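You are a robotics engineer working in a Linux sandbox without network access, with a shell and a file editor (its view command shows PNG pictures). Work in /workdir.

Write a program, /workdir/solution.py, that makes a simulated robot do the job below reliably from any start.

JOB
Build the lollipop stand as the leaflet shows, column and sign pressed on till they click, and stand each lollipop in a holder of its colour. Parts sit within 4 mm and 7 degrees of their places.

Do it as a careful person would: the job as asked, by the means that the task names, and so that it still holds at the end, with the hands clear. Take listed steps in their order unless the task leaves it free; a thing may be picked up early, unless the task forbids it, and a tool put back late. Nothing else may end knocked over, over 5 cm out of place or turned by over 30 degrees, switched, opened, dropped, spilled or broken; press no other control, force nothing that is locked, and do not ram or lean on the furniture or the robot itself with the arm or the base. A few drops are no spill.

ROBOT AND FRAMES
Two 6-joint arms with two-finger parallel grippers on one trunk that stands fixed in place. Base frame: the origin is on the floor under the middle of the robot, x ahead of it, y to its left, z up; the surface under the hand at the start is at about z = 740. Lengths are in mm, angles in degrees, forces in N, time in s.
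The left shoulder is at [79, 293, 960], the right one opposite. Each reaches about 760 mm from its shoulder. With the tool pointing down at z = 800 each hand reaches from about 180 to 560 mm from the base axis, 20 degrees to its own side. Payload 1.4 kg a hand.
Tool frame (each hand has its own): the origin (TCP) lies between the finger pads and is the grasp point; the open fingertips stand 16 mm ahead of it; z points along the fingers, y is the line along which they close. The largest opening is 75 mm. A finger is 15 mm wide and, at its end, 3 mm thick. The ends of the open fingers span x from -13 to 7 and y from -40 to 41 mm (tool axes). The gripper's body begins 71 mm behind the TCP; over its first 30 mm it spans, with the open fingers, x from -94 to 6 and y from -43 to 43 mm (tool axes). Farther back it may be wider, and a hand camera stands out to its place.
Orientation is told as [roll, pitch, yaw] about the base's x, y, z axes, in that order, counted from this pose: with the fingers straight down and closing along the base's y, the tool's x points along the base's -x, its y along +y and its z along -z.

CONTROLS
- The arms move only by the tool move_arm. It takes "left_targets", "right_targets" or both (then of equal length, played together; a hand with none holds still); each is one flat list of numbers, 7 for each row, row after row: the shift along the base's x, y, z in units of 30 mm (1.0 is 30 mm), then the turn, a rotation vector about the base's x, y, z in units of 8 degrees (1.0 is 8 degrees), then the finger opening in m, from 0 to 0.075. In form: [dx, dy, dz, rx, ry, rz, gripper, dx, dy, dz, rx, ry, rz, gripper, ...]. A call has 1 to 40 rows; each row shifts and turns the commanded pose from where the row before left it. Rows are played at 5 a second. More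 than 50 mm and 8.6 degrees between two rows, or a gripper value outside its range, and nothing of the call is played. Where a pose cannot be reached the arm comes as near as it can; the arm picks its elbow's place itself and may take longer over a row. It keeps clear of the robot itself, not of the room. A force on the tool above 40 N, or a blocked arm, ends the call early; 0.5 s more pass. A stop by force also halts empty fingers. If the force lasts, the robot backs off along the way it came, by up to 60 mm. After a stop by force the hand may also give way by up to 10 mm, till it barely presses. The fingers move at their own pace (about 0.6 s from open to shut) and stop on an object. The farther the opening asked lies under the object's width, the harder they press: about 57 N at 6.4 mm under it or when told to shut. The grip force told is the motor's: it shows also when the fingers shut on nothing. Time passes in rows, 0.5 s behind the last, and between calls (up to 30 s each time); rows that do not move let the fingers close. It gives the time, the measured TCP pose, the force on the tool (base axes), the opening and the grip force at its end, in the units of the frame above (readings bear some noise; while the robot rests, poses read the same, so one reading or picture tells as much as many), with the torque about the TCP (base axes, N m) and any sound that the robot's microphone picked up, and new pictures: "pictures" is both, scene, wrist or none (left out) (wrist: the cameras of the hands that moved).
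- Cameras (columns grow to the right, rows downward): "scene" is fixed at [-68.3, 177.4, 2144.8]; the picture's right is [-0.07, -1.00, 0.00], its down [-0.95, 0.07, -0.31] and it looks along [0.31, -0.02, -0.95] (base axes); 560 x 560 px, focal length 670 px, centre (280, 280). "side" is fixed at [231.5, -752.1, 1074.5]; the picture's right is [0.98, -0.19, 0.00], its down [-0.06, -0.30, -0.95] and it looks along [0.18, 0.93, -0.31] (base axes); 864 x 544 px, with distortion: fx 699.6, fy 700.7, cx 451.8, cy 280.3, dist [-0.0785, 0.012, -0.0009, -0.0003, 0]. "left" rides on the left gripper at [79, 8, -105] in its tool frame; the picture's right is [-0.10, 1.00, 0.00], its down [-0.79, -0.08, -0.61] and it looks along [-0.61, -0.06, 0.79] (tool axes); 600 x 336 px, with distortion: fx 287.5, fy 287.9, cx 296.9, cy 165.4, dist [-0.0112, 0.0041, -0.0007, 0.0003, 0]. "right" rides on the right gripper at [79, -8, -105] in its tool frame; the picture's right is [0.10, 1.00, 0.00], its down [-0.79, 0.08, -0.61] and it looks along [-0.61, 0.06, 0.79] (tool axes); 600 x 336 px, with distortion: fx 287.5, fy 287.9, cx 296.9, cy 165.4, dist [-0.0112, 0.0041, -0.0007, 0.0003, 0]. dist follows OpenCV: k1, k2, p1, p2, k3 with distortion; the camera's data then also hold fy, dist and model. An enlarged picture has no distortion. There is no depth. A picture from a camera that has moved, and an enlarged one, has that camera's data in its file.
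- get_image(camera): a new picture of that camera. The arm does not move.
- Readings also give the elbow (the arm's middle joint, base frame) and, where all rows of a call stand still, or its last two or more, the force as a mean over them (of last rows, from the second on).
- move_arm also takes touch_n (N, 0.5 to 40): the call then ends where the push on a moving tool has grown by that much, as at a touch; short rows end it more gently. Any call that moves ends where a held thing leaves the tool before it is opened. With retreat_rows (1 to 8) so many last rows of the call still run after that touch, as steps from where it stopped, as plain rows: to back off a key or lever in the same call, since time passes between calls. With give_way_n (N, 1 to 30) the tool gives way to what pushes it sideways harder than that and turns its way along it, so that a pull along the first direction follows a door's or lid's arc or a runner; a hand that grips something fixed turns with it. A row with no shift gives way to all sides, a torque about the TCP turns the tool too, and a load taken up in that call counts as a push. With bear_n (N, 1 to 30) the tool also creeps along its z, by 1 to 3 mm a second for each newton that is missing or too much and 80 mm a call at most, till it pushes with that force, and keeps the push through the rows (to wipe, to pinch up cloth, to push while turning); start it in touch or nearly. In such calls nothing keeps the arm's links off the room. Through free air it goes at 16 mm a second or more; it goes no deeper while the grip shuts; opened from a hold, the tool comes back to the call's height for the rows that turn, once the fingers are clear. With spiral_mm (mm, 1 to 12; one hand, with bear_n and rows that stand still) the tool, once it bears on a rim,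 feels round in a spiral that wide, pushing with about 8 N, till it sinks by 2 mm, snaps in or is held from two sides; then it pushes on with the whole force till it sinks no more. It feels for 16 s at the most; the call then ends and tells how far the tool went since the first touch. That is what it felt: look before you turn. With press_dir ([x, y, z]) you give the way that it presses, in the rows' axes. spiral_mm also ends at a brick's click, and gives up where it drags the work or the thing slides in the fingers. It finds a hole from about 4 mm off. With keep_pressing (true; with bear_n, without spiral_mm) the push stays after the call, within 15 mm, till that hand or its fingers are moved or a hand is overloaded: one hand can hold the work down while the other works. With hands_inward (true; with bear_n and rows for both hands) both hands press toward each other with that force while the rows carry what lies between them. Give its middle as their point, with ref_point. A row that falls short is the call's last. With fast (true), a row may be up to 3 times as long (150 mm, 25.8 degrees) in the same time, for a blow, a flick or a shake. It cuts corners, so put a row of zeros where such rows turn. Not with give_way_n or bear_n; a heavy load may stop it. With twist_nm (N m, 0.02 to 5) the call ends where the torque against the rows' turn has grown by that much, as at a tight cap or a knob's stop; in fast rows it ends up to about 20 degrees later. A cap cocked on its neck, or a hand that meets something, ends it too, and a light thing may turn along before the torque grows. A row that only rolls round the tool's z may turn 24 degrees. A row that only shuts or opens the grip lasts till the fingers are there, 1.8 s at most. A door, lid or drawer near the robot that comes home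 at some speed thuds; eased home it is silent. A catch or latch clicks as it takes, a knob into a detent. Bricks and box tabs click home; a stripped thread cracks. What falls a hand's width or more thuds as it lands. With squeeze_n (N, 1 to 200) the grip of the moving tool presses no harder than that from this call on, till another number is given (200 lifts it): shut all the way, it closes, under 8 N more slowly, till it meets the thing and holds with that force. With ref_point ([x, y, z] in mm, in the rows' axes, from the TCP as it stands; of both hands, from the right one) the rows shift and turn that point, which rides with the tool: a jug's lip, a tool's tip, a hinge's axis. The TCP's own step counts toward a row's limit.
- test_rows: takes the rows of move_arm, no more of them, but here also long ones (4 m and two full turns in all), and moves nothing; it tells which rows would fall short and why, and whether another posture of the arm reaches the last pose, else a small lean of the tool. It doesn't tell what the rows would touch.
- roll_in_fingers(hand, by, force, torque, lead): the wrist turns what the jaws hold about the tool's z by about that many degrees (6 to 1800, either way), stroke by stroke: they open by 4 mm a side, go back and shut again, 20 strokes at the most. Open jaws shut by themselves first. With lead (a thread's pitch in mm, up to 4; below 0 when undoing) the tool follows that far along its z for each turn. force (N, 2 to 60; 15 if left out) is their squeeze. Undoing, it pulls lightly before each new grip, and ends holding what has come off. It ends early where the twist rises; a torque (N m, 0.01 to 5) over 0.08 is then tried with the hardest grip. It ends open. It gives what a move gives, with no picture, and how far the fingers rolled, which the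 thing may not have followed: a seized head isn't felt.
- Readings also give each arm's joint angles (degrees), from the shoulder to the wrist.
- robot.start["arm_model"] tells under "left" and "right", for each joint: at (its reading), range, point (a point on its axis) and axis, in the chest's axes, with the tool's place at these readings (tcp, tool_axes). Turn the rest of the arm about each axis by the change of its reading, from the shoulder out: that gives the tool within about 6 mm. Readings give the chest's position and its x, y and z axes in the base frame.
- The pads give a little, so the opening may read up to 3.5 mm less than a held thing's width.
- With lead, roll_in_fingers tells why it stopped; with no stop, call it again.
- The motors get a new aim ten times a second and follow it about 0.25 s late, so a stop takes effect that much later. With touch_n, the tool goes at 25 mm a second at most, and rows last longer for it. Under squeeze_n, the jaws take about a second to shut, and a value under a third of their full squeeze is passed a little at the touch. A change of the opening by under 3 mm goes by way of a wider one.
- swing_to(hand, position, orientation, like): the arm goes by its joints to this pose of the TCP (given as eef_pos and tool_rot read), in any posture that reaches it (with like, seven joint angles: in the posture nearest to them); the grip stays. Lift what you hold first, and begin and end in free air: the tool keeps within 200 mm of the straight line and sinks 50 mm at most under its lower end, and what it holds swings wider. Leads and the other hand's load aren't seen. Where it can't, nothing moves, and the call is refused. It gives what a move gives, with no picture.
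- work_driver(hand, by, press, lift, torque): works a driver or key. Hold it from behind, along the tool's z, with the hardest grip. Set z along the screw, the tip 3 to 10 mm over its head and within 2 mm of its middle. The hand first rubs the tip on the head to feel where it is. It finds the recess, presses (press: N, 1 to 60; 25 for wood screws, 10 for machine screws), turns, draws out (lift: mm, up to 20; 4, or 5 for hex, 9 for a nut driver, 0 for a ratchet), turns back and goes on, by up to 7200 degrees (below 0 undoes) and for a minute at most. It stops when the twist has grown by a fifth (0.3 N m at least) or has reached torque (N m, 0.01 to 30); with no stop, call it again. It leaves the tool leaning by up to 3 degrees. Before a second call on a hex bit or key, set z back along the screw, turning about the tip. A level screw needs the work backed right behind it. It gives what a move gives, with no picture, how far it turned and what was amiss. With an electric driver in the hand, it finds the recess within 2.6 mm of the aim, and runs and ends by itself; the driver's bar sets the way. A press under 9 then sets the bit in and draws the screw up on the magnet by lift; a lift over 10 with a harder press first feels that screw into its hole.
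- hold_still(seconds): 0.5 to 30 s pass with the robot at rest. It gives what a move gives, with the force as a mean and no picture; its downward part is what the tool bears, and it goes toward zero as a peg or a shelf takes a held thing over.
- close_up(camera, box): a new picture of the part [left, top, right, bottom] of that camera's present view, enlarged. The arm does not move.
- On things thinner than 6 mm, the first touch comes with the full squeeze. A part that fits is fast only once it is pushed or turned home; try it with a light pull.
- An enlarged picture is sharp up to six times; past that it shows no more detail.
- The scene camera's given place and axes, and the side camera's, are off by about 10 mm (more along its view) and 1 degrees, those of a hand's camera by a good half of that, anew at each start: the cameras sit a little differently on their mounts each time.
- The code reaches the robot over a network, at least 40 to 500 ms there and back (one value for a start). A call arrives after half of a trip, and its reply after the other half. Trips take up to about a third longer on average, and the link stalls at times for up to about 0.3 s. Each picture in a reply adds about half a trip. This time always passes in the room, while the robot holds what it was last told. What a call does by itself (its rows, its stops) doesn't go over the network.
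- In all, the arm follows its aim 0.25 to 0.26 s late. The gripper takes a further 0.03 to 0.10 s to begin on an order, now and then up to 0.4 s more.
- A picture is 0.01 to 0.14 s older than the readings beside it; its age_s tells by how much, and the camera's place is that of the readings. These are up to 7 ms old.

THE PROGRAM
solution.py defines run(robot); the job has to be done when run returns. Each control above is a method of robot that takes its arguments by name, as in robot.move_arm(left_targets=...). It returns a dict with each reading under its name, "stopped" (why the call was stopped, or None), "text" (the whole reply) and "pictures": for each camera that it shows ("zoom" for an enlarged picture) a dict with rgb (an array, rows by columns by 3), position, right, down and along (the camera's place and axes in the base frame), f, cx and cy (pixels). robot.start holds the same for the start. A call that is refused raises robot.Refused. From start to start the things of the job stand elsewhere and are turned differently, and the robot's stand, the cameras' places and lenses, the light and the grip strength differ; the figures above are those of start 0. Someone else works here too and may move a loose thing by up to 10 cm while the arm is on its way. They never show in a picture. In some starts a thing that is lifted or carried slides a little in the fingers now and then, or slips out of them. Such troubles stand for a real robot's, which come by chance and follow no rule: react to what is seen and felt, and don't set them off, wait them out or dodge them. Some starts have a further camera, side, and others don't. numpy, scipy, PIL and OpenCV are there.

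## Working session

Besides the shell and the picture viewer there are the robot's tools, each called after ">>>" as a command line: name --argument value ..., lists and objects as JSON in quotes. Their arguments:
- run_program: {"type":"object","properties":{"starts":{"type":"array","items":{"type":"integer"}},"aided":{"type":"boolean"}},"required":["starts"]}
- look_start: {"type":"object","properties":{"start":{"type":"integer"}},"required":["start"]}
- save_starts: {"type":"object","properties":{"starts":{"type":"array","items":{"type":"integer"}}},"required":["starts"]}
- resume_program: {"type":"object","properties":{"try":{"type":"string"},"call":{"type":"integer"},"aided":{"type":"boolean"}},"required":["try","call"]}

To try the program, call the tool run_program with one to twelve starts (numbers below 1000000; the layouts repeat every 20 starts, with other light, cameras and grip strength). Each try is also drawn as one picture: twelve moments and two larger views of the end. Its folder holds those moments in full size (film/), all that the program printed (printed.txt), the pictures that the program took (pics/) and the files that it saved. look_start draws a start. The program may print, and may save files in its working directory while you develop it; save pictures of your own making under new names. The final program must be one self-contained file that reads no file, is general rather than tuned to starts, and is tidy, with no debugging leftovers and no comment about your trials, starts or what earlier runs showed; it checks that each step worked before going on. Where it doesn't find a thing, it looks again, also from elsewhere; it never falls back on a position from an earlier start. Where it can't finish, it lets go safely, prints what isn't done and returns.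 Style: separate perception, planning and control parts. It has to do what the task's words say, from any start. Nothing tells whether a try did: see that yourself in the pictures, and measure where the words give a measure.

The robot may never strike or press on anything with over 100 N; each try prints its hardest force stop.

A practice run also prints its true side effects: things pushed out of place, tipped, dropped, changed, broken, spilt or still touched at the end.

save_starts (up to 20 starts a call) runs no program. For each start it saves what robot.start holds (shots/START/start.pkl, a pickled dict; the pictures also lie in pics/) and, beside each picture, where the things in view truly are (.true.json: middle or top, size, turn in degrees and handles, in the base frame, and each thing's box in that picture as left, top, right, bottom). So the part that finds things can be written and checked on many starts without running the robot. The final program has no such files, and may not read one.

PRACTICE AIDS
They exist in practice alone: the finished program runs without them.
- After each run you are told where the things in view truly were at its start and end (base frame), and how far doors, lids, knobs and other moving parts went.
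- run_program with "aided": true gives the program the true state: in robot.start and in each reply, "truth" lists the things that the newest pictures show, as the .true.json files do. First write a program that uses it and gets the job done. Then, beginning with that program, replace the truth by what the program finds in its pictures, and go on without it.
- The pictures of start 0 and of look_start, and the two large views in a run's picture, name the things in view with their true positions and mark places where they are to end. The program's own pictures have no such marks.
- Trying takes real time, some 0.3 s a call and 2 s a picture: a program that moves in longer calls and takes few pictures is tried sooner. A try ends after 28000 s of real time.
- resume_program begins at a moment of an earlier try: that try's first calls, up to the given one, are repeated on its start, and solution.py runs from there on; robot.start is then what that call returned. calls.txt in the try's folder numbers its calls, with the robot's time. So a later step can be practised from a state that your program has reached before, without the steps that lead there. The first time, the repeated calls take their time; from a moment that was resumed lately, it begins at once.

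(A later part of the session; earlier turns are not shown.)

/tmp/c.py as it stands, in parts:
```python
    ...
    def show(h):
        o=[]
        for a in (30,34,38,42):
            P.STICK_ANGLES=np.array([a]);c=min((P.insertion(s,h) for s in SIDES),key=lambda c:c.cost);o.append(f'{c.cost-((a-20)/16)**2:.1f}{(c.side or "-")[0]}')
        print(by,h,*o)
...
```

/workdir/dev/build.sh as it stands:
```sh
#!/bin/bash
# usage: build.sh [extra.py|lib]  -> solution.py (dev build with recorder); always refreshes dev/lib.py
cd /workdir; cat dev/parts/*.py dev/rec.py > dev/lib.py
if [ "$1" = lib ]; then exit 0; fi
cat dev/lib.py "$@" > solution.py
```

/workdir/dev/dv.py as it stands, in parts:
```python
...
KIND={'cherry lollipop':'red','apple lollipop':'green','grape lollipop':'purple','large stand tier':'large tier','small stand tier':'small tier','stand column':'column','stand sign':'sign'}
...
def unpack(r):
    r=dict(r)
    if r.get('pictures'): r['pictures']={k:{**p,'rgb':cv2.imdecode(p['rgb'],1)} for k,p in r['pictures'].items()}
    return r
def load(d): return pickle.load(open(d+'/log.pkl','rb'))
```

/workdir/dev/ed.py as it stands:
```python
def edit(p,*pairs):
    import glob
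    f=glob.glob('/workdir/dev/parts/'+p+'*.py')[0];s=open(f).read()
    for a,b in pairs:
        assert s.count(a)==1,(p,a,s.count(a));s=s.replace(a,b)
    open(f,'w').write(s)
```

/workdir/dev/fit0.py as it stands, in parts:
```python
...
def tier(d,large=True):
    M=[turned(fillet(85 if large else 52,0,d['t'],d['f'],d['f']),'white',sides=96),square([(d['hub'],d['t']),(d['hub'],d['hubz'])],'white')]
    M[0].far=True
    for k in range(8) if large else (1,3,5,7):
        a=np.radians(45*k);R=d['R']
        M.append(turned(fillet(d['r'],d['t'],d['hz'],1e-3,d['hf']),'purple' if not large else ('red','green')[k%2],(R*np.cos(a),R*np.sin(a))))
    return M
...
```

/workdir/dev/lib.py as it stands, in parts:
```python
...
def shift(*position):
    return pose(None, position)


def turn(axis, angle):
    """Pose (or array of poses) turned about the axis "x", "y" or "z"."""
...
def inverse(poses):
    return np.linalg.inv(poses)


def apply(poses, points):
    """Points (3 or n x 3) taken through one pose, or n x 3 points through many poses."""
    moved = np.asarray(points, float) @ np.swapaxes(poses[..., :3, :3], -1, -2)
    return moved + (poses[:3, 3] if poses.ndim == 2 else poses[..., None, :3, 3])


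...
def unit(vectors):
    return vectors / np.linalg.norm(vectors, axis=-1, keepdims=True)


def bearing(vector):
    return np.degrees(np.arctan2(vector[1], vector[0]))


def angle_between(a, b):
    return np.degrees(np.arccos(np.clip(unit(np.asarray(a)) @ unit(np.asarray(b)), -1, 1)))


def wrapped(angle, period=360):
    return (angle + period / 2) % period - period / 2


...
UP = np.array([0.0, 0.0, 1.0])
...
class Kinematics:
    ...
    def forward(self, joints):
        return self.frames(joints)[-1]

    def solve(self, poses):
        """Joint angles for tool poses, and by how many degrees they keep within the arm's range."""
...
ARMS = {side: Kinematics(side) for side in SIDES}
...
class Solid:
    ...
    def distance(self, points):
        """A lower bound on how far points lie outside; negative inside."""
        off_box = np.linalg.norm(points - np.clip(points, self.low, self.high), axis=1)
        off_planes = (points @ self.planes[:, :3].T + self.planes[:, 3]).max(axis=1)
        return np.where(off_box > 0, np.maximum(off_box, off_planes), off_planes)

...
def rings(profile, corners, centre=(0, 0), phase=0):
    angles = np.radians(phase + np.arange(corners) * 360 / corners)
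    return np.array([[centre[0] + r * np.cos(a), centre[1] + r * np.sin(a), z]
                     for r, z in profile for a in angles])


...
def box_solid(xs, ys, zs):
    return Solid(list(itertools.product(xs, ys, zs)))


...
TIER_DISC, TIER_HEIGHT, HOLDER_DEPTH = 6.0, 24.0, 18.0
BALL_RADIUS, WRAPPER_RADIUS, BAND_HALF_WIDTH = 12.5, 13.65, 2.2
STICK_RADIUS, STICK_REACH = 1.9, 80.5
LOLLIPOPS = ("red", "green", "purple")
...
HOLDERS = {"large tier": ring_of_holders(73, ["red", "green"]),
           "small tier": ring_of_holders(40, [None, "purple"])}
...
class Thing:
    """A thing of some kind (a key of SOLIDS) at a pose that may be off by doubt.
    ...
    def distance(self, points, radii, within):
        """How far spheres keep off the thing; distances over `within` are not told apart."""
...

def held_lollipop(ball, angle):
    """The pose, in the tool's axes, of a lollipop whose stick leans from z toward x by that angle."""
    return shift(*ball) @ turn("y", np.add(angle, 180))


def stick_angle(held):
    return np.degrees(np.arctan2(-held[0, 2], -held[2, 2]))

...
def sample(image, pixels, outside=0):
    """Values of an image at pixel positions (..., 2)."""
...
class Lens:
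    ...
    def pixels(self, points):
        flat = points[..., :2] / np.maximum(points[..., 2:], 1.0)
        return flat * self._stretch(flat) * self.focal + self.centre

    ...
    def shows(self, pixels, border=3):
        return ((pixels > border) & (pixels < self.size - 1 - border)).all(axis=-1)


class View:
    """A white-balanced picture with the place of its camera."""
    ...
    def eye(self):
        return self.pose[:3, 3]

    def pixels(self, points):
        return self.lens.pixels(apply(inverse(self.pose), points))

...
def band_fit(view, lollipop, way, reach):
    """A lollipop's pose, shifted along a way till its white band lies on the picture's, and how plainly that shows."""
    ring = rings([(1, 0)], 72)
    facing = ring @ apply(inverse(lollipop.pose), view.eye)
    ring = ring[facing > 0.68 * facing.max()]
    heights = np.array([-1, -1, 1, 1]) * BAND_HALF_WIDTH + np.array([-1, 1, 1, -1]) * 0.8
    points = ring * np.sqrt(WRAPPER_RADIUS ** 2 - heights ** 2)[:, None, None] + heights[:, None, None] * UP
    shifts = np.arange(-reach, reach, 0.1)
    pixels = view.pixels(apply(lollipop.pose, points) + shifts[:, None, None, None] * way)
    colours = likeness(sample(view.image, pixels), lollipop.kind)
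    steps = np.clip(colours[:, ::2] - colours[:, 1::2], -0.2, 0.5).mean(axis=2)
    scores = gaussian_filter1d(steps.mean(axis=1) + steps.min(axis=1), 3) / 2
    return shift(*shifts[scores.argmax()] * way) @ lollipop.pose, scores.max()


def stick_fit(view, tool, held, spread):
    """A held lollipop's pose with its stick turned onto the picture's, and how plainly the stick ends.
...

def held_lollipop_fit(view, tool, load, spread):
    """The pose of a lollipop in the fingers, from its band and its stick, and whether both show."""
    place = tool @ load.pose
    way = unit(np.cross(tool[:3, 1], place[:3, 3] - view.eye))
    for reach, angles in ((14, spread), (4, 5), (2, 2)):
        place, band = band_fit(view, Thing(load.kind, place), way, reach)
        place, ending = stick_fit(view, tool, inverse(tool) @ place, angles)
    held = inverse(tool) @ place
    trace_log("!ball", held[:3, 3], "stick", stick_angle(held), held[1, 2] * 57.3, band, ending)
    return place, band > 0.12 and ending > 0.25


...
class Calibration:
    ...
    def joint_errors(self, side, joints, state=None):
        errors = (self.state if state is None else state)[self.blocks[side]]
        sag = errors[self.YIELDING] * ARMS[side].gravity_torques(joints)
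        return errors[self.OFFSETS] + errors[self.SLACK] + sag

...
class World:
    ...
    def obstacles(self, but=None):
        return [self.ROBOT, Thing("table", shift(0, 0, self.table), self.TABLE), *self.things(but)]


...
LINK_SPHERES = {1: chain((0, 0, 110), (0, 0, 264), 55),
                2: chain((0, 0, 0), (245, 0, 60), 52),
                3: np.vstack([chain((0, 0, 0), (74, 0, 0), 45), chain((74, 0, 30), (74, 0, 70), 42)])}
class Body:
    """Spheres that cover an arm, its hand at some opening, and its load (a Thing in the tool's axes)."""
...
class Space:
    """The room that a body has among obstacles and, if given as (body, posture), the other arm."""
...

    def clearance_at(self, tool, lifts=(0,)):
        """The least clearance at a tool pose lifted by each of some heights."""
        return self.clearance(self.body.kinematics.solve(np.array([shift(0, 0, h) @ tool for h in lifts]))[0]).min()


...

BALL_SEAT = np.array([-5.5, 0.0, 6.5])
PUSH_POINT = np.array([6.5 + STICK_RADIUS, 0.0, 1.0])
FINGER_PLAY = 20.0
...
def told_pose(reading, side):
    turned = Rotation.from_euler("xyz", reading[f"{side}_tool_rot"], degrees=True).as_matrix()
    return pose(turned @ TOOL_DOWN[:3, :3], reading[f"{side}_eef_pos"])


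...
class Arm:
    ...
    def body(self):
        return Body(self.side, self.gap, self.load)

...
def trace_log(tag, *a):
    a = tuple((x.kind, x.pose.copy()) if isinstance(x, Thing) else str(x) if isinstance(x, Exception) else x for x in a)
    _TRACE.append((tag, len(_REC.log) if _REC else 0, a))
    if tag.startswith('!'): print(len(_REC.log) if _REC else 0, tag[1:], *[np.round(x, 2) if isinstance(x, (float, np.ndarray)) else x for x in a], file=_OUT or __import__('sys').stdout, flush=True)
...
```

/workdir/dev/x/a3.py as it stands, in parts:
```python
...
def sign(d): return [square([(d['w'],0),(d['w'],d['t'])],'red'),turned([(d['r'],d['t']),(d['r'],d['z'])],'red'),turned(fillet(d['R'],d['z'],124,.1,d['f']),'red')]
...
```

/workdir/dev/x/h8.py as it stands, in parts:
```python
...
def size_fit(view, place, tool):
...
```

```bash
cd /workdir; cat > dev/x/h9.py <<'E'
import sys; sys.path.insert(0,'/workdir/dev/x')
from h8 import *
S=pickle.load(open('/tmp/held.pkl','rb'));out=[];cur=None
NAME={v:k for k,v in KIND.items()}
for run,nx,k,p,cam,tool,gap,kind,P,prior in S:
    if run!=cur: D=load('runs/'+run);cur=run
    fits=[x for t,n,x in D['trace'] if t=='fit' and n==k and x[0][0] in HOLDERS]
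    if not fits: continue
    T=D['log'][k-1][2]['truth'];tier=fits[0][0];tt=[t for t in T if t['name']==NAME[tier[0]]]
    L=sorted([t for t in T if t['name']==NAME[kind]],key=lambda t:-t['centre'][2])
    if not tt or not L or L[0]['tilt']>12: continue
    R=turn('z',wrapped(bearing(tier[1][:,0])-tt[0]['yaw'],90))[:3,:3]
    true=R@(np.array(L[0]['centre'])-tt[0]['centre']+(0,0,12))+34*P[:3,2]+tier[1][:3,3]
    ray=unit(P[:3,3]-cam[:3,3]);e=true-P[:3,3];h=unit(ray*(1,1,0));d=size_fit(View(p,cam),P,tool)[0];e2=e-d*ray
    out.append((d,e@ray,e@h,e[2],e@np.cross(UP,h),e2@h,e2[2],ray[2],np.degrees(np.arccos(P[2,2])),L[0]['tilt']))
out=np.array(out);print(len(out),'d, along, horiz, z, side, horiz2, z2, rayz, tilt, truetilt');print(out.mean(0));print(out.std(0))
t=[t for t in D['start']['truth'] if 'lolli' in t['name']][0];print(t)
E
python dev/x/h9.py
```

```text
295 d, along, horiz, z, side, horiz2, z2, rayz, tilt, truetilt
[ 0.25 -3.81 -2.5   3.25 -0.09 -2.73  3.34 -0.5   1.11  1.62]
[3.16 2.11 1.56 1.61 0.9  1.97 0.87 0.1  1.3  1.57]
{'name': 'cherry lollipop', 'centre': [301.0, -285.0, 748.0], 'size': [25.0, 25.0, 93.0], 'yaw': -81.0, 'tilt': 82, 'foot_top_z': [729.0, 767.0]}
```

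```bash
cd /workdir; cat > dev/x/h9.py <<'E'
import sys; sys.path.insert(0,'/workdir/dev/x')
from h8 import *
S=pickle.load(open('/tmp/held.pkl','rb'));out=[];cur=None;TR={}
NAME={v:k for k,v in KIND.items()}
for run,nx,k,p,cam,tool,gap,kind,P,prior in S:
    if run!=cur: D=load('runs/'+run);cur=run
    fits=[x for t,n,x in D['trace'] if t=='fit' and n==k and x[0][0] in HOLDERS]
    if not fits: continue
    T=D['log'][k-1][2]['truth'];tier=fits[0][0];tt=[t for t in T if t['name']==NAME[tier[0]]]
    L=sorted([t for t in T if t['name']==NAME[kind]],key=lambda t:-t['centre'][2])
    if not tt or not L or L[0]['tilt']>12: continue
    R=turn('z',wrapped(bearing(tier[1][:,0])-tt[0]['yaw'],90))[:3,:3]
    true=R@(np.array(L[0]['centre'])-tt[0]['centre']+(0,0,12))+tier[1][:3,3]
    TR[run,k]=apply(inverse(tool)@cam@inverse(fits[0][1]),true)
    mid=apply(P,(0,0,-34));ray=unit(mid-cam[:3,3]);e=true-mid;d=size_fit(View(p,cam),P,tool)[0]
    nom=(apply(tool,BALL_SEAT)-P[:3,3])@unit(P[:3,3]-cam[:3,3])
    out.append((e@ray,d,nom,1,stick_angle(inverse(tool)@P)))
pickle.dump(TR,open('/tmp/heldtrue.pkl','wb'))
out=np.array(out)
for cols in ([3],[1,3],[2,3],[1,2,3],[1,2,3,4]):
    c=np.linalg.lstsq(out[:,cols],out[:,0],rcond=None)[0];r=out[:,0]-out[:,cols]@c;print(cols,c,r.std(),np.percentile(r,[0,1,5,95,99,100]))
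print(out.mean(0),out.std(0))
E
python dev/x/h9.py
```

```text
[3] [-4.02] 2.1340342731879605 [-6.82 -6.53 -3.86  2.9   4.37  5.77]
[1, 3] [ 0.55 -4.16] 1.248179572880283 [-9.48 -3.05 -2.03  1.83  2.9   3.68]
[2, 3] [ 0.22 -3.93] 2.114156196310671 [-6.41 -6.12 -3.8   2.84  4.76  6.09]
[1, 2, 3] [ 0.54  0.17 -4.09] 1.2278278763079309 [-9.12 -2.76 -1.87  1.86  3.09  3.89]
[1, 2, 3, 4] [ 0.53  0.13 -6.12  0.09] 1.1033360937632413 [-8.3  -2.34 -1.57  1.75  2.37  2.75]
[-4.02  0.25 -0.4   1.   23.27] [2.13 3.16 1.3  0.   6.25]
```

```bash
cd /workdir; cat > dev/x/k5.py <<'E'
import sys; sys.path.insert(0,'/workdir/dev')
from dv import *
for run,n in [('016_start37',294),('016_start37',316),('016_start21',522)]:
    D=load('runs/'+run);k,x=[(k,x) for t,k,x in D['trace'] if t=='ctx' and k<n][-1];side=x[0]
    m=k-1
    while side+'_eef_pos' not in D['log'][m][2]: m-=1
    q0=ARMS[side].solve(told_pose(D['log'][m][2],side))[0];e=ARMS[side].solve(x[2])[0]-q0
    fit=[y for t,j,y in D['trace'] if t=='fit' and j==k][0][0]
    for j in range(k+2,n+1):
        r=D['log'][j-1][2];T=ARMS[side].forward(ARMS[side].solve(told_pose(r,side))[0]+e)
        print(run,j,'ball in tool',apply(inverse(T),fit[1][:3,3]),'tips',apply(T,[(6.5,22,16),(6.5,-22,16),(-5,22,16),(-5,-22,16)])[:,2]-x[6],r[side+'_wrist_force'],r[side+'_torque'],[(t['centre'],t['yaw']) for t in r['truth'] if np.linalg.norm(np.array(t['centre'])-T[:3,3])<55])
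E
python dev/x/k5.py
```

```text
016_start37 290 ball in tool [-7.6  -0.11  8.21] tips [3.52 3.63 4.36 4.47] [-0.6, -0.4, 3.5] [-0.04, -0.01, 0.01] [([301.0, -285.0, 748.0], -81.0)]
016_start37 291 ball in tool [-7.4   1.01  8.06] tips [3.45 3.48 4.27 4.3 ] [-0.3, 1.3, 1.8] [-0.1, 0.05, -0.06] [([301.0, -285.0, 748.0], -81.0)]
016_start37 292 ball in tool [-7.28 -0.39  8.05] tips [3.45 3.48 4.27 4.3 ] [-2.8, -1.5, 2.9] [-0.04, -0.08, -0.04] [([301.0, -285.0, 748.0], -81.0)]
016_start37 293 ball in tool [-7.07  0.2   8.04] tips [3.46 3.49 4.28 4.31] [-3.0, -0.6, 3.7] [-0.07, -0.02, -0.06] [([301.0, -285.0, 748.0], -81.0)]
016_start37 294 ball in tool [-6.96  0.11  8.04] tips [3.46 3.49 4.28 4.31] [-2.1, 0.2, 1.3] [-0.04, 0.0, -0.03] [([301.0, -285.0, 748.0], -81.0)]
016_start37 312 ball in tool [-7.23 -0.71  9.71] tips [3.85 3.79 5.79 5.72] [0.7, -0.8, 2.7] [-0.01, -0.04, -0.03] [([301.0, -285.0, 748.0], -81.0)]
016_start37 313 ball in tool [-6.93 -0.33  9.69] tips [3.92 3.91 5.79 5.78] [0.3, 0.3, 2.4] [-0.02, 0.04, 0.06] [([301.0, -285.0, 748.0], -81.0)]
016_start37 314 ball in tool [-6.88  0.35  9.61] tips [3.94 3.85 5.77 5.68] [-0.9, 0.2, 4.4] [-0.07, -0.05, -0.02] [([301.0, -285.0, 748.0], -81.0)]
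016_start37 315 ball in tool [-6.81 -0.2   9.5 ] tips [3.84 3.75 5.67 5.59] [-2.9, 0.1, 5.5] [-0.1, -0.07, -0.07] [([301.0, -285.0, 748.0], -81.0)]
016_start37 316 ball in tool [-6.67  0.38  9.52] tips [3.82 3.81 5.67 5.66] [-2.7, 0.2, 5.9] [-0.09, -0.04, -0.02] [([301.0, -285.0, 748.0], -81.0)]
016_start21 518 ball in tool [-6.54 -1.72  8.55] tips [6.33 5.97 5.29 4.93] [-0.1, 1.3, 2.3] [-0.06, -0.08, 0.02] [([273.0, -111.0, 748.0], -86.0)]
016_start21 519 ball in tool [-6.64 -1.38  8.34] tips [6.02 5.82 5.   4.8 ] [2.1, -1.9, 3.5] [0.02, -0.03, 0.04] [([273.0, -111.0, 748.0], -86.0)]
016_start21 520 ball in tool [-7.18 -1.21  8.5 ] tips [6.29 6.01 5.25 4.97] [-1.1, 1.8, 3.3] [-0.05, -0.1, 0.01] [([273.0, -111.0, 748.0], -86.0)]
016_start21 521 ball in tool [-6.74 -1.4   8.34] tips [6.07 5.79 5.05 4.77] [0.1, -0.5, 4.3] [-0.03, -0.01, 0.0] [([273.0, -111.0, 748.0], -86.0)]
016_start21 522 ball in tool [-6.84 -1.41  8.23] tips [6.04 5.68 5.   4.64] [-4.9, 5.9, 4.8] [-0.05, -0.09, -0.01] [([273.0, -111.0, 748.0], -86.0)]
```

```bash
cd /workdir; cat > dev/x/l1.py <<'E'
# lying lollipop cases -> /tmp/lying.pkl
import sys; sys.path.insert(0,'/workdir/dev')
from dv import *
S=[]
for run in sys.argv[1:]:
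    D=load(run);ctx={k:x for t,k,x in D['trace'] if t=='ctx'};g={k:x for t,k,x in D['trace'] if t=='guess'};m={k:x for t,k,x in D['trace'] if t=='!measure'}
    for t,k,x in D['trace']:
        if t=='fit' and k in g and x[0][0] in LOLLIPOPS:
            p=next(iter(unpack(D['log'][k-1][2])['pictures'].values()))
            S.append(dict(run=run[5:],n=k,pic=p,ctx=ctx[k],guess=g[k][0],search=g[k][1],fit=x[0],support=m[k][1],count=m[k][2]))
pickle.dump(S,open('/tmp/lying.pkl','wb'));print(len(S))
E
python dev/x/l1.py runs/015* runs/016*; cat > dev/x/l2.py <<'E'
import sys; sys.path.insert(0,'/workdir/dev')
from dv import *
S=pickle.load(open('/tmp/lying.pkl','rb'));R={}
for c in S:
    if c['support']<.7: continue
    v=View(c['pic'],c['ctx'][1]);P=c['fit'][1];a=np.arange(70,92,.1)
    px=v.pixels(apply(P,np.c_[0*a,0*a,-a]))
    if not v.lens.shows(px).all(): continue
    g=gaussian_filter1d(sample(v.grey,px),4,order=1);e=a[g.argmin()]
    d=np.linalg.norm(apply(P,(0,0,-40))-v.eye);view=angle_between(apply(P,(0,0,-80))-v.eye,-P[:3,2])
    R.setdefault((c['run'],c['search']>20),[]).append((e,d,view,v.eye[2]-c['ctx'][6]))
for k,v in R.items(): v=np.array(v);print(k,len(v),np.median(v,0),v[:,0].std().round(2))
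for s in (0,1): v=np.vstack([v for k,v in R.items() if k[1]==s] or [np.zeros((1,4))]);print(s,len(v),np.median(v,0))
E
python dev/x/l2.py | tail -24
```

```text
391
('015_start0', True) 1 [ 80.2  217.17  50.65 172.65] 0.0
('015_start0', False) 1 [ 80.3  187.82  38.45 156.61] 0.0
('015_start12', True) 1 [ 79.6  200.23  71.6  192.46] 0.0
('015_start12', False) 2 [ 80.15 175.72  74.5  169.91] 0.05
('015_start19', True) 3 [ 80.1  209.    60.43 203.  ] 0.41
('015_start19', False) 4 [ 80.75 171.4   69.81 157.84] 0.76
('015_start3', True) 1 [ 79.5  258.94  59.16 234.66] 0.0
('015_start3', False) 1 [ 79.8  186.06  43.37 167.05] 0.0
('015_start7', True) 1 [ 80.2  250.74  75.46 217.23] 0.0
('015_start7', False) 1 [ 77.9  178.68  41.2  157.03] 0.0
('016_start21', True) 2 [ 80.1  236.16  60.72 197.22] 0.9
('016_start21', False) 1 [ 81.9  208.17  33.12 158.32] 0.0
('016_start22', True) 2 [ 76.85 252.33  29.69 168.73] 2.45
('016_start24', False) 7 [ 81.5  158.36  81.48 140.93] 0.07
('016_start24', True) 1 [ 79.6  318.72  80.84 273.26] 0.0
('016_start29', False) 1 [ 88.8  190.77  65.42 196.5 ] 0.0
('016_start30', True) 1 [ 80.1  260.26  62.64 217.44] 0.0
('016_start30', False) 1 [ 80.4  197.14  39.57 167.38] 0.0
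0 19 [ 81.3  172.78  73.93 156.61]
1 13 [ 79.7  226.33  60.43 203.  ]
```

```bash
cd /workdir/dev; cp -r parts parts_016; grep -n "Space(" parts/*.py x/p1.py x/fake.py | cut -c1-170; python - <<'E'
from ed import edit
edit('28',
('''    ROBOT = Thing("robot", np.eye(4), [box_solid((-40, 186), (-405, 405), (826, 900)),
''','''    ROBOT = Thing("robot", np.eye(4), [box_solid((-85, 166), (-426, 426), (790, 854)),
'''))
edit('25',('5, 5, 5, 1, 1, 1, 0.12','4, 4, 10, 1, 1, 1, 0.12'))
edit('30',
('''    """The room that a body has among obstacles and, if given as (body, posture), the other arm."""

    WIDE = 30.0

    def __init__(self, body, obstacles, other=None):
        self.body, self.obstacles = body, obstacles
        self.other = other and (other[0].centres(other[1]), other[0].radii)

    def clearance(self, postures):
        centres = self.body.centres(np.atleast_2d(postures))
        points, radii = centres.reshape(-1, 3), np.tile(self.body.radii, len(centres))
        gaps = [thing.distance(points, radii, self.WIDE + thing.doubt) - thing.doubt for thing in self.obstacles]
''','''    """The room that a body has among obstacles and, if given as (body, posture), the other arm.

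    GUARDED is what the robot itself keeps its forearms and hands out of, going by its read angles.
    """

    WIDE = 30.0
    GUARDED = Thing("robot", np.eye(4), [box_solid((-90, 178), (-452, 452), (780, 855)),
                                         *(box_solid((5, 115), (y - 55, y + 55), (855, 1010)) for y in (-300, 300))])

    def __init__(self, calibration, body, obstacles, other=None):
        self.calibration, self.body, self.obstacles = calibration, body, obstacles
        self.other = other and (other[0].centres(other[1]), other[0].radii)

    def clearance(self, postures):
        postures = np.atleast_2d(postures)
        centres = self.body.centres(postures)
        points, radii = centres.reshape(-1, 3), np.tile(self.body.radii, len(centres))
        gaps = [thing.distance(points, radii, self.WIDE + thing.doubt) - thing.doubt for thing in self.obstacles]
        read = self.body.centres(postures - self.calibration.joint_errors(self.body.side, postures))
        read[:, :len(LINK_SPHERES[1])] = np.inf
        gaps.append(self.GUARDED.distance(read.reshape(-1, 3), radii, self.WIDE))
'''.replace('''        read[:, :len(LINK_SPHERES[1])] = np.inf
''','''        read[:, :len(LINK_SPHERES[1])] = read[:, -1:]
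''')),
('''        self.kinematics = ARMS[side]
        finger =''','''        self.side, self.kinematics = side, ARMS[side]
        finger ='''),
('return Space(Body(side, opening, load), self.world.obstacles(but))','return Space(self.world.calibration, Body(side, opening, load), self.world.obstacles(but))'),
('''        spaces = {width: Space(Body(side, width + FINGER_PLAY), others + [Thing(thing.kind, thing.pose)])
''','''        others.append(Thing(thing.kind, thing.pose))
        spaces = {width: Space(self.world.calibration, Body(side, width + FINGER_PLAY), others)
'''))
E
grep -n "read\[:" parts/30*
```

```text
parts/30_planning.py:247:        return Space(Body(side, opening, load), self.world.obstacles(but))
parts/30_planning.py:363:        spaces = {width: Space(Body(side, width + FINGER_PLAY), others + [Thing(thing.kind, thing.pose)])
parts/50_job.py:30:        space = Space(arm.body, self.world.obstacles(), (arm.partner.body, arm.partner.joints))
parts/50_job.py:385:            elif Space(arm.body, self.world.obstacles()).clearance(arm.joints)[0] < 12:
82:        read[:, :len(LINK_SPHERES[1])] = read[:, -1:]grep: x/fake.py: No such file or directory
```

```bash
cd /workdir/dev; python - <<'E'
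from ed import edit
s=open('parts/30_planning.py').read()
a=s.index('    def clearance(self, postures):');b=s.index('    def clearance_at(')
s=s[:a]+'''    def _gaps(self, thing, centres, radii):
        gaps = thing.distance(centres.reshape(-1, 3), np.tile(radii, len(centres)), self.WIDE + thing.doubt)
        return gaps.reshape(len(centres), -1).min(axis=1) - thing.doubt

    def clearance(self, postures):
        postures, upper_arm = np.atleast_2d(postures), len(LINK_SPHERES[1])
        centres, radii = self.body.centres(postures), self.body.radii
        read = self.body.centres(postures - self.calibration.joint_errors(self.body.side, postures))
        gaps = [self._gaps(thing, centres, radii) for thing in self.obstacles]
        gaps.append(self._gaps(self.GUARDED, read[:, upper_arm:], radii[upper_arm:]))
        if self.other:
            apart = (cdist(centres.reshape(-1, 3), self.other[0]) - self.other[1]).min(axis=1)
            gaps.append((apart.reshape(len(centres), -1) - radii).min(axis=1))
        return np.min(gaps, axis=0)

'''+s[b:]
open('parts/30_planning.py','w').write(s)

edit('20',
# band: only the near edge when the far one lies on the outline
('''    """A lollipop's pose, shifted along a way till its white band lies on the picture's, and how plainly that shows."""
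    ring = rings([(1, 0)], 72)
    facing = ring @ apply(inverse(lollipop.pose), view.eye)
    ring = ring[facing > 0.68 * facing.max()]
    heights = np.array([-1, -1, 1, 1]) * BAND_HALF_WIDTH + np.array([-1, 1, 1, -1]) * 0.8
''','''    """A lollipop's pose, shifted along a way till its white band lies on the picture's, and how plainly that shows.

    Seen from an end, only the band's near edge counts.
    """
    ring, eye = rings([(1, 0)], 72), unit(apply(inverse(lollipop.pose), view.eye))
    ring = ring[ring @ eye > 0.68 * (ring @ eye).max()]
    edges = np.array([-1, 1] if abs(eye[2]) < 0.8 else [np.sign(eye[2])])
    heights = np.outer(edges, BAND_HALF_WIDTH + np.array([0.8, -0.8])).ravel()
'''),
('''def held_lollipop_fit(view, tool, load, spread):
    """The pose of a lollipop in the fingers, from its band and its stick, and whether both show."""
    place = tool @ load.pose
    way = unit(np.cross(tool[:3, 1], place[:3, 3] - view.eye))
    for reach, angles in ((14, spread), (4, 5), (2, 2)):
        place, band = band_fit(view, Thing(load.kind, place), way, reach)
        place, ending = stick_fit(view, tool, inverse(tool) @ place, angles)
''','''def size_fit(view, place, usual):
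    """A lollipop's pose, shifted along the line of sight to its band till the ball has its size in the picture.

    As wrappers differ, the ball is drawn part of the way toward its usual place.
    """
    centre, axis = place[:3, 3], place[:3, 2]
    sight = unit(centre - view.eye)
    across = unit(np.cross(sight, axis))
    ray = unit(centre + WRAPPER_RADIUS * np.cross(across, axis) - view.eye)
    angles = np.radians(np.r_[-64:-15:3, 16:65:3])[:, None]
    arc = np.cos(angles) * np.cross(across, sight) + np.sin(angles) * across
    expected = (usual - centre) @ ray
    depths = expected + np.arange(-12, 12.1, 0.5)
    centres = centre + depths[:, None, None, None] * ray + np.arange(-1.6, 1.7, 0.2)[:, None, None] * across
    light = np.log(view.image + 25)
    inside, outside = (sample(light, view.pixels(centres + (OUTLINE_RADIUS + k) * arc)) for k in (-0.45, 0.45))
    scores = gaussian_filter1d(np.sqrt(np.linalg.norm(inside - outside, axis=-1).clip(0, 0.8)).mean(axis=-1), 2, axis=0)
    trace_log("size", depths[scores.max(axis=1).argmax()] - expected)
    return shift(*(0.4 * expected + 0.6 * depths[scores.max(axis=1).argmax()]) * ray) @ place


def held_lollipop_fit(view, tool, load, spread):
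    """The pose of a lollipop in the fingers, from its band, its size and its stick, and whether they show."""
    place = tool @ load.pose
    way = unit(np.cross(tool[:3, 1], place[:3, 3] - view.eye))
    for reach, angles in ((14, spread), (4, 5), (2, 3)):
        place, band = band_fit(view, Thing(load.kind, place), way, reach)
        if reach == 2:
            place = size_fit(view, place, apply(tool, SWUNG_SEAT))
        place, ending = stick_fit(view, tool, inverse(tool) @ place, angles)
'''))
edit('10',('BALL_RADIUS, WRAPPER_RADIUS, BAND_HALF_WIDTH = 12.5, 13.65, 2.2\n','BALL_RADIUS, OUTLINE_RADIUS, WRAPPER_RADIUS, BAND_HALF_WIDTH = 12.5, 13.1, 13.65, 2.2\n'),
('def held_lollipop(ball, angle):','''# Where a ball is taken in the fingers, and where it sits once its stick has been swung round.
BALL_SEAT, SWUNG_SEAT = np.array([-5.5, 0.0, 6.5]), np.array([-3.3, 0.0, 3.6])


def held_lollipop(ball, angle):'''))
edit('30',('BALL_SEAT = np.array([-5.5, 0.0, 6.5])\n',''))
E
./build.sh lib; cd ..; cat > dev/x/h10.py <<'E'
# replay held fits on the cases with truth
import sys,os; sys.path.insert(0,'/workdir/dev')
from dv import *
import lib
from multiprocessing import Pool
lib._OUT=open(os.devnull,'w')
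S=pickle.load(open('/tmp/held.pkl','rb'));TR=pickle.load(open('/tmp/heldtrue.pkl','rb'))
if len(sys.argv)>1: lib.OUTLINE_RADIUS=float(sys.argv[1])
def one(i):
    run,nx,k,p,cam,tool,gap,kind,P,prior=S[i]
    v=View(p,cam);place,good=held_lollipop_fit(v,tool,Thing(kind,prior),10);sz=[x for t,_,x in lib._TRACE if t=='size'][-1][0]
    true=apply(tool,TR[run,k]);mid=apply(place,(0,0,-34));ray=unit(mid-cam[:3,3]);e=true-mid;h=unit(ray*(1,1,0))
    return e@ray,e@h,e[2],e@np.cross(UP,h),sz,good,*apply(inverse(tool),place[:3,3])
if __name__=='__main__':
    I=[i for i,s in enumerate(S) if (s[0],s[2]) in TR]
    out=np.array(Pool(6).map(one,I));print('along horiz z side size good ball');print(out.mean(0));print(out.std(0));print(np.percentile(out[:,0],[0,1,5,95,99,100]))
    print([(S[i][0],S[i][2],o[[0,4]].round(1)) for i,o in zip(I,out) if abs(o[0])>3.5 or not o[5]][:12])
E
nproc; OMP_NUM_THREADS=1 python dev/x/h10.py
```

```text
2
along horiz z side size good ball
[-0.42  0.31  1.02 -0.1   0.13  1.   -1.82  0.07  4.65]
[1.17 1.14 0.74 0.9  3.24 0.06 2.38 0.21 1.58]
[-8.39 -2.87 -2.22  1.33  2.41  3.35]
[('015_start3', 409, array([-8.4, 12. ])), ('015_start3', 411, array([-4.2, 11.5]))]
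```

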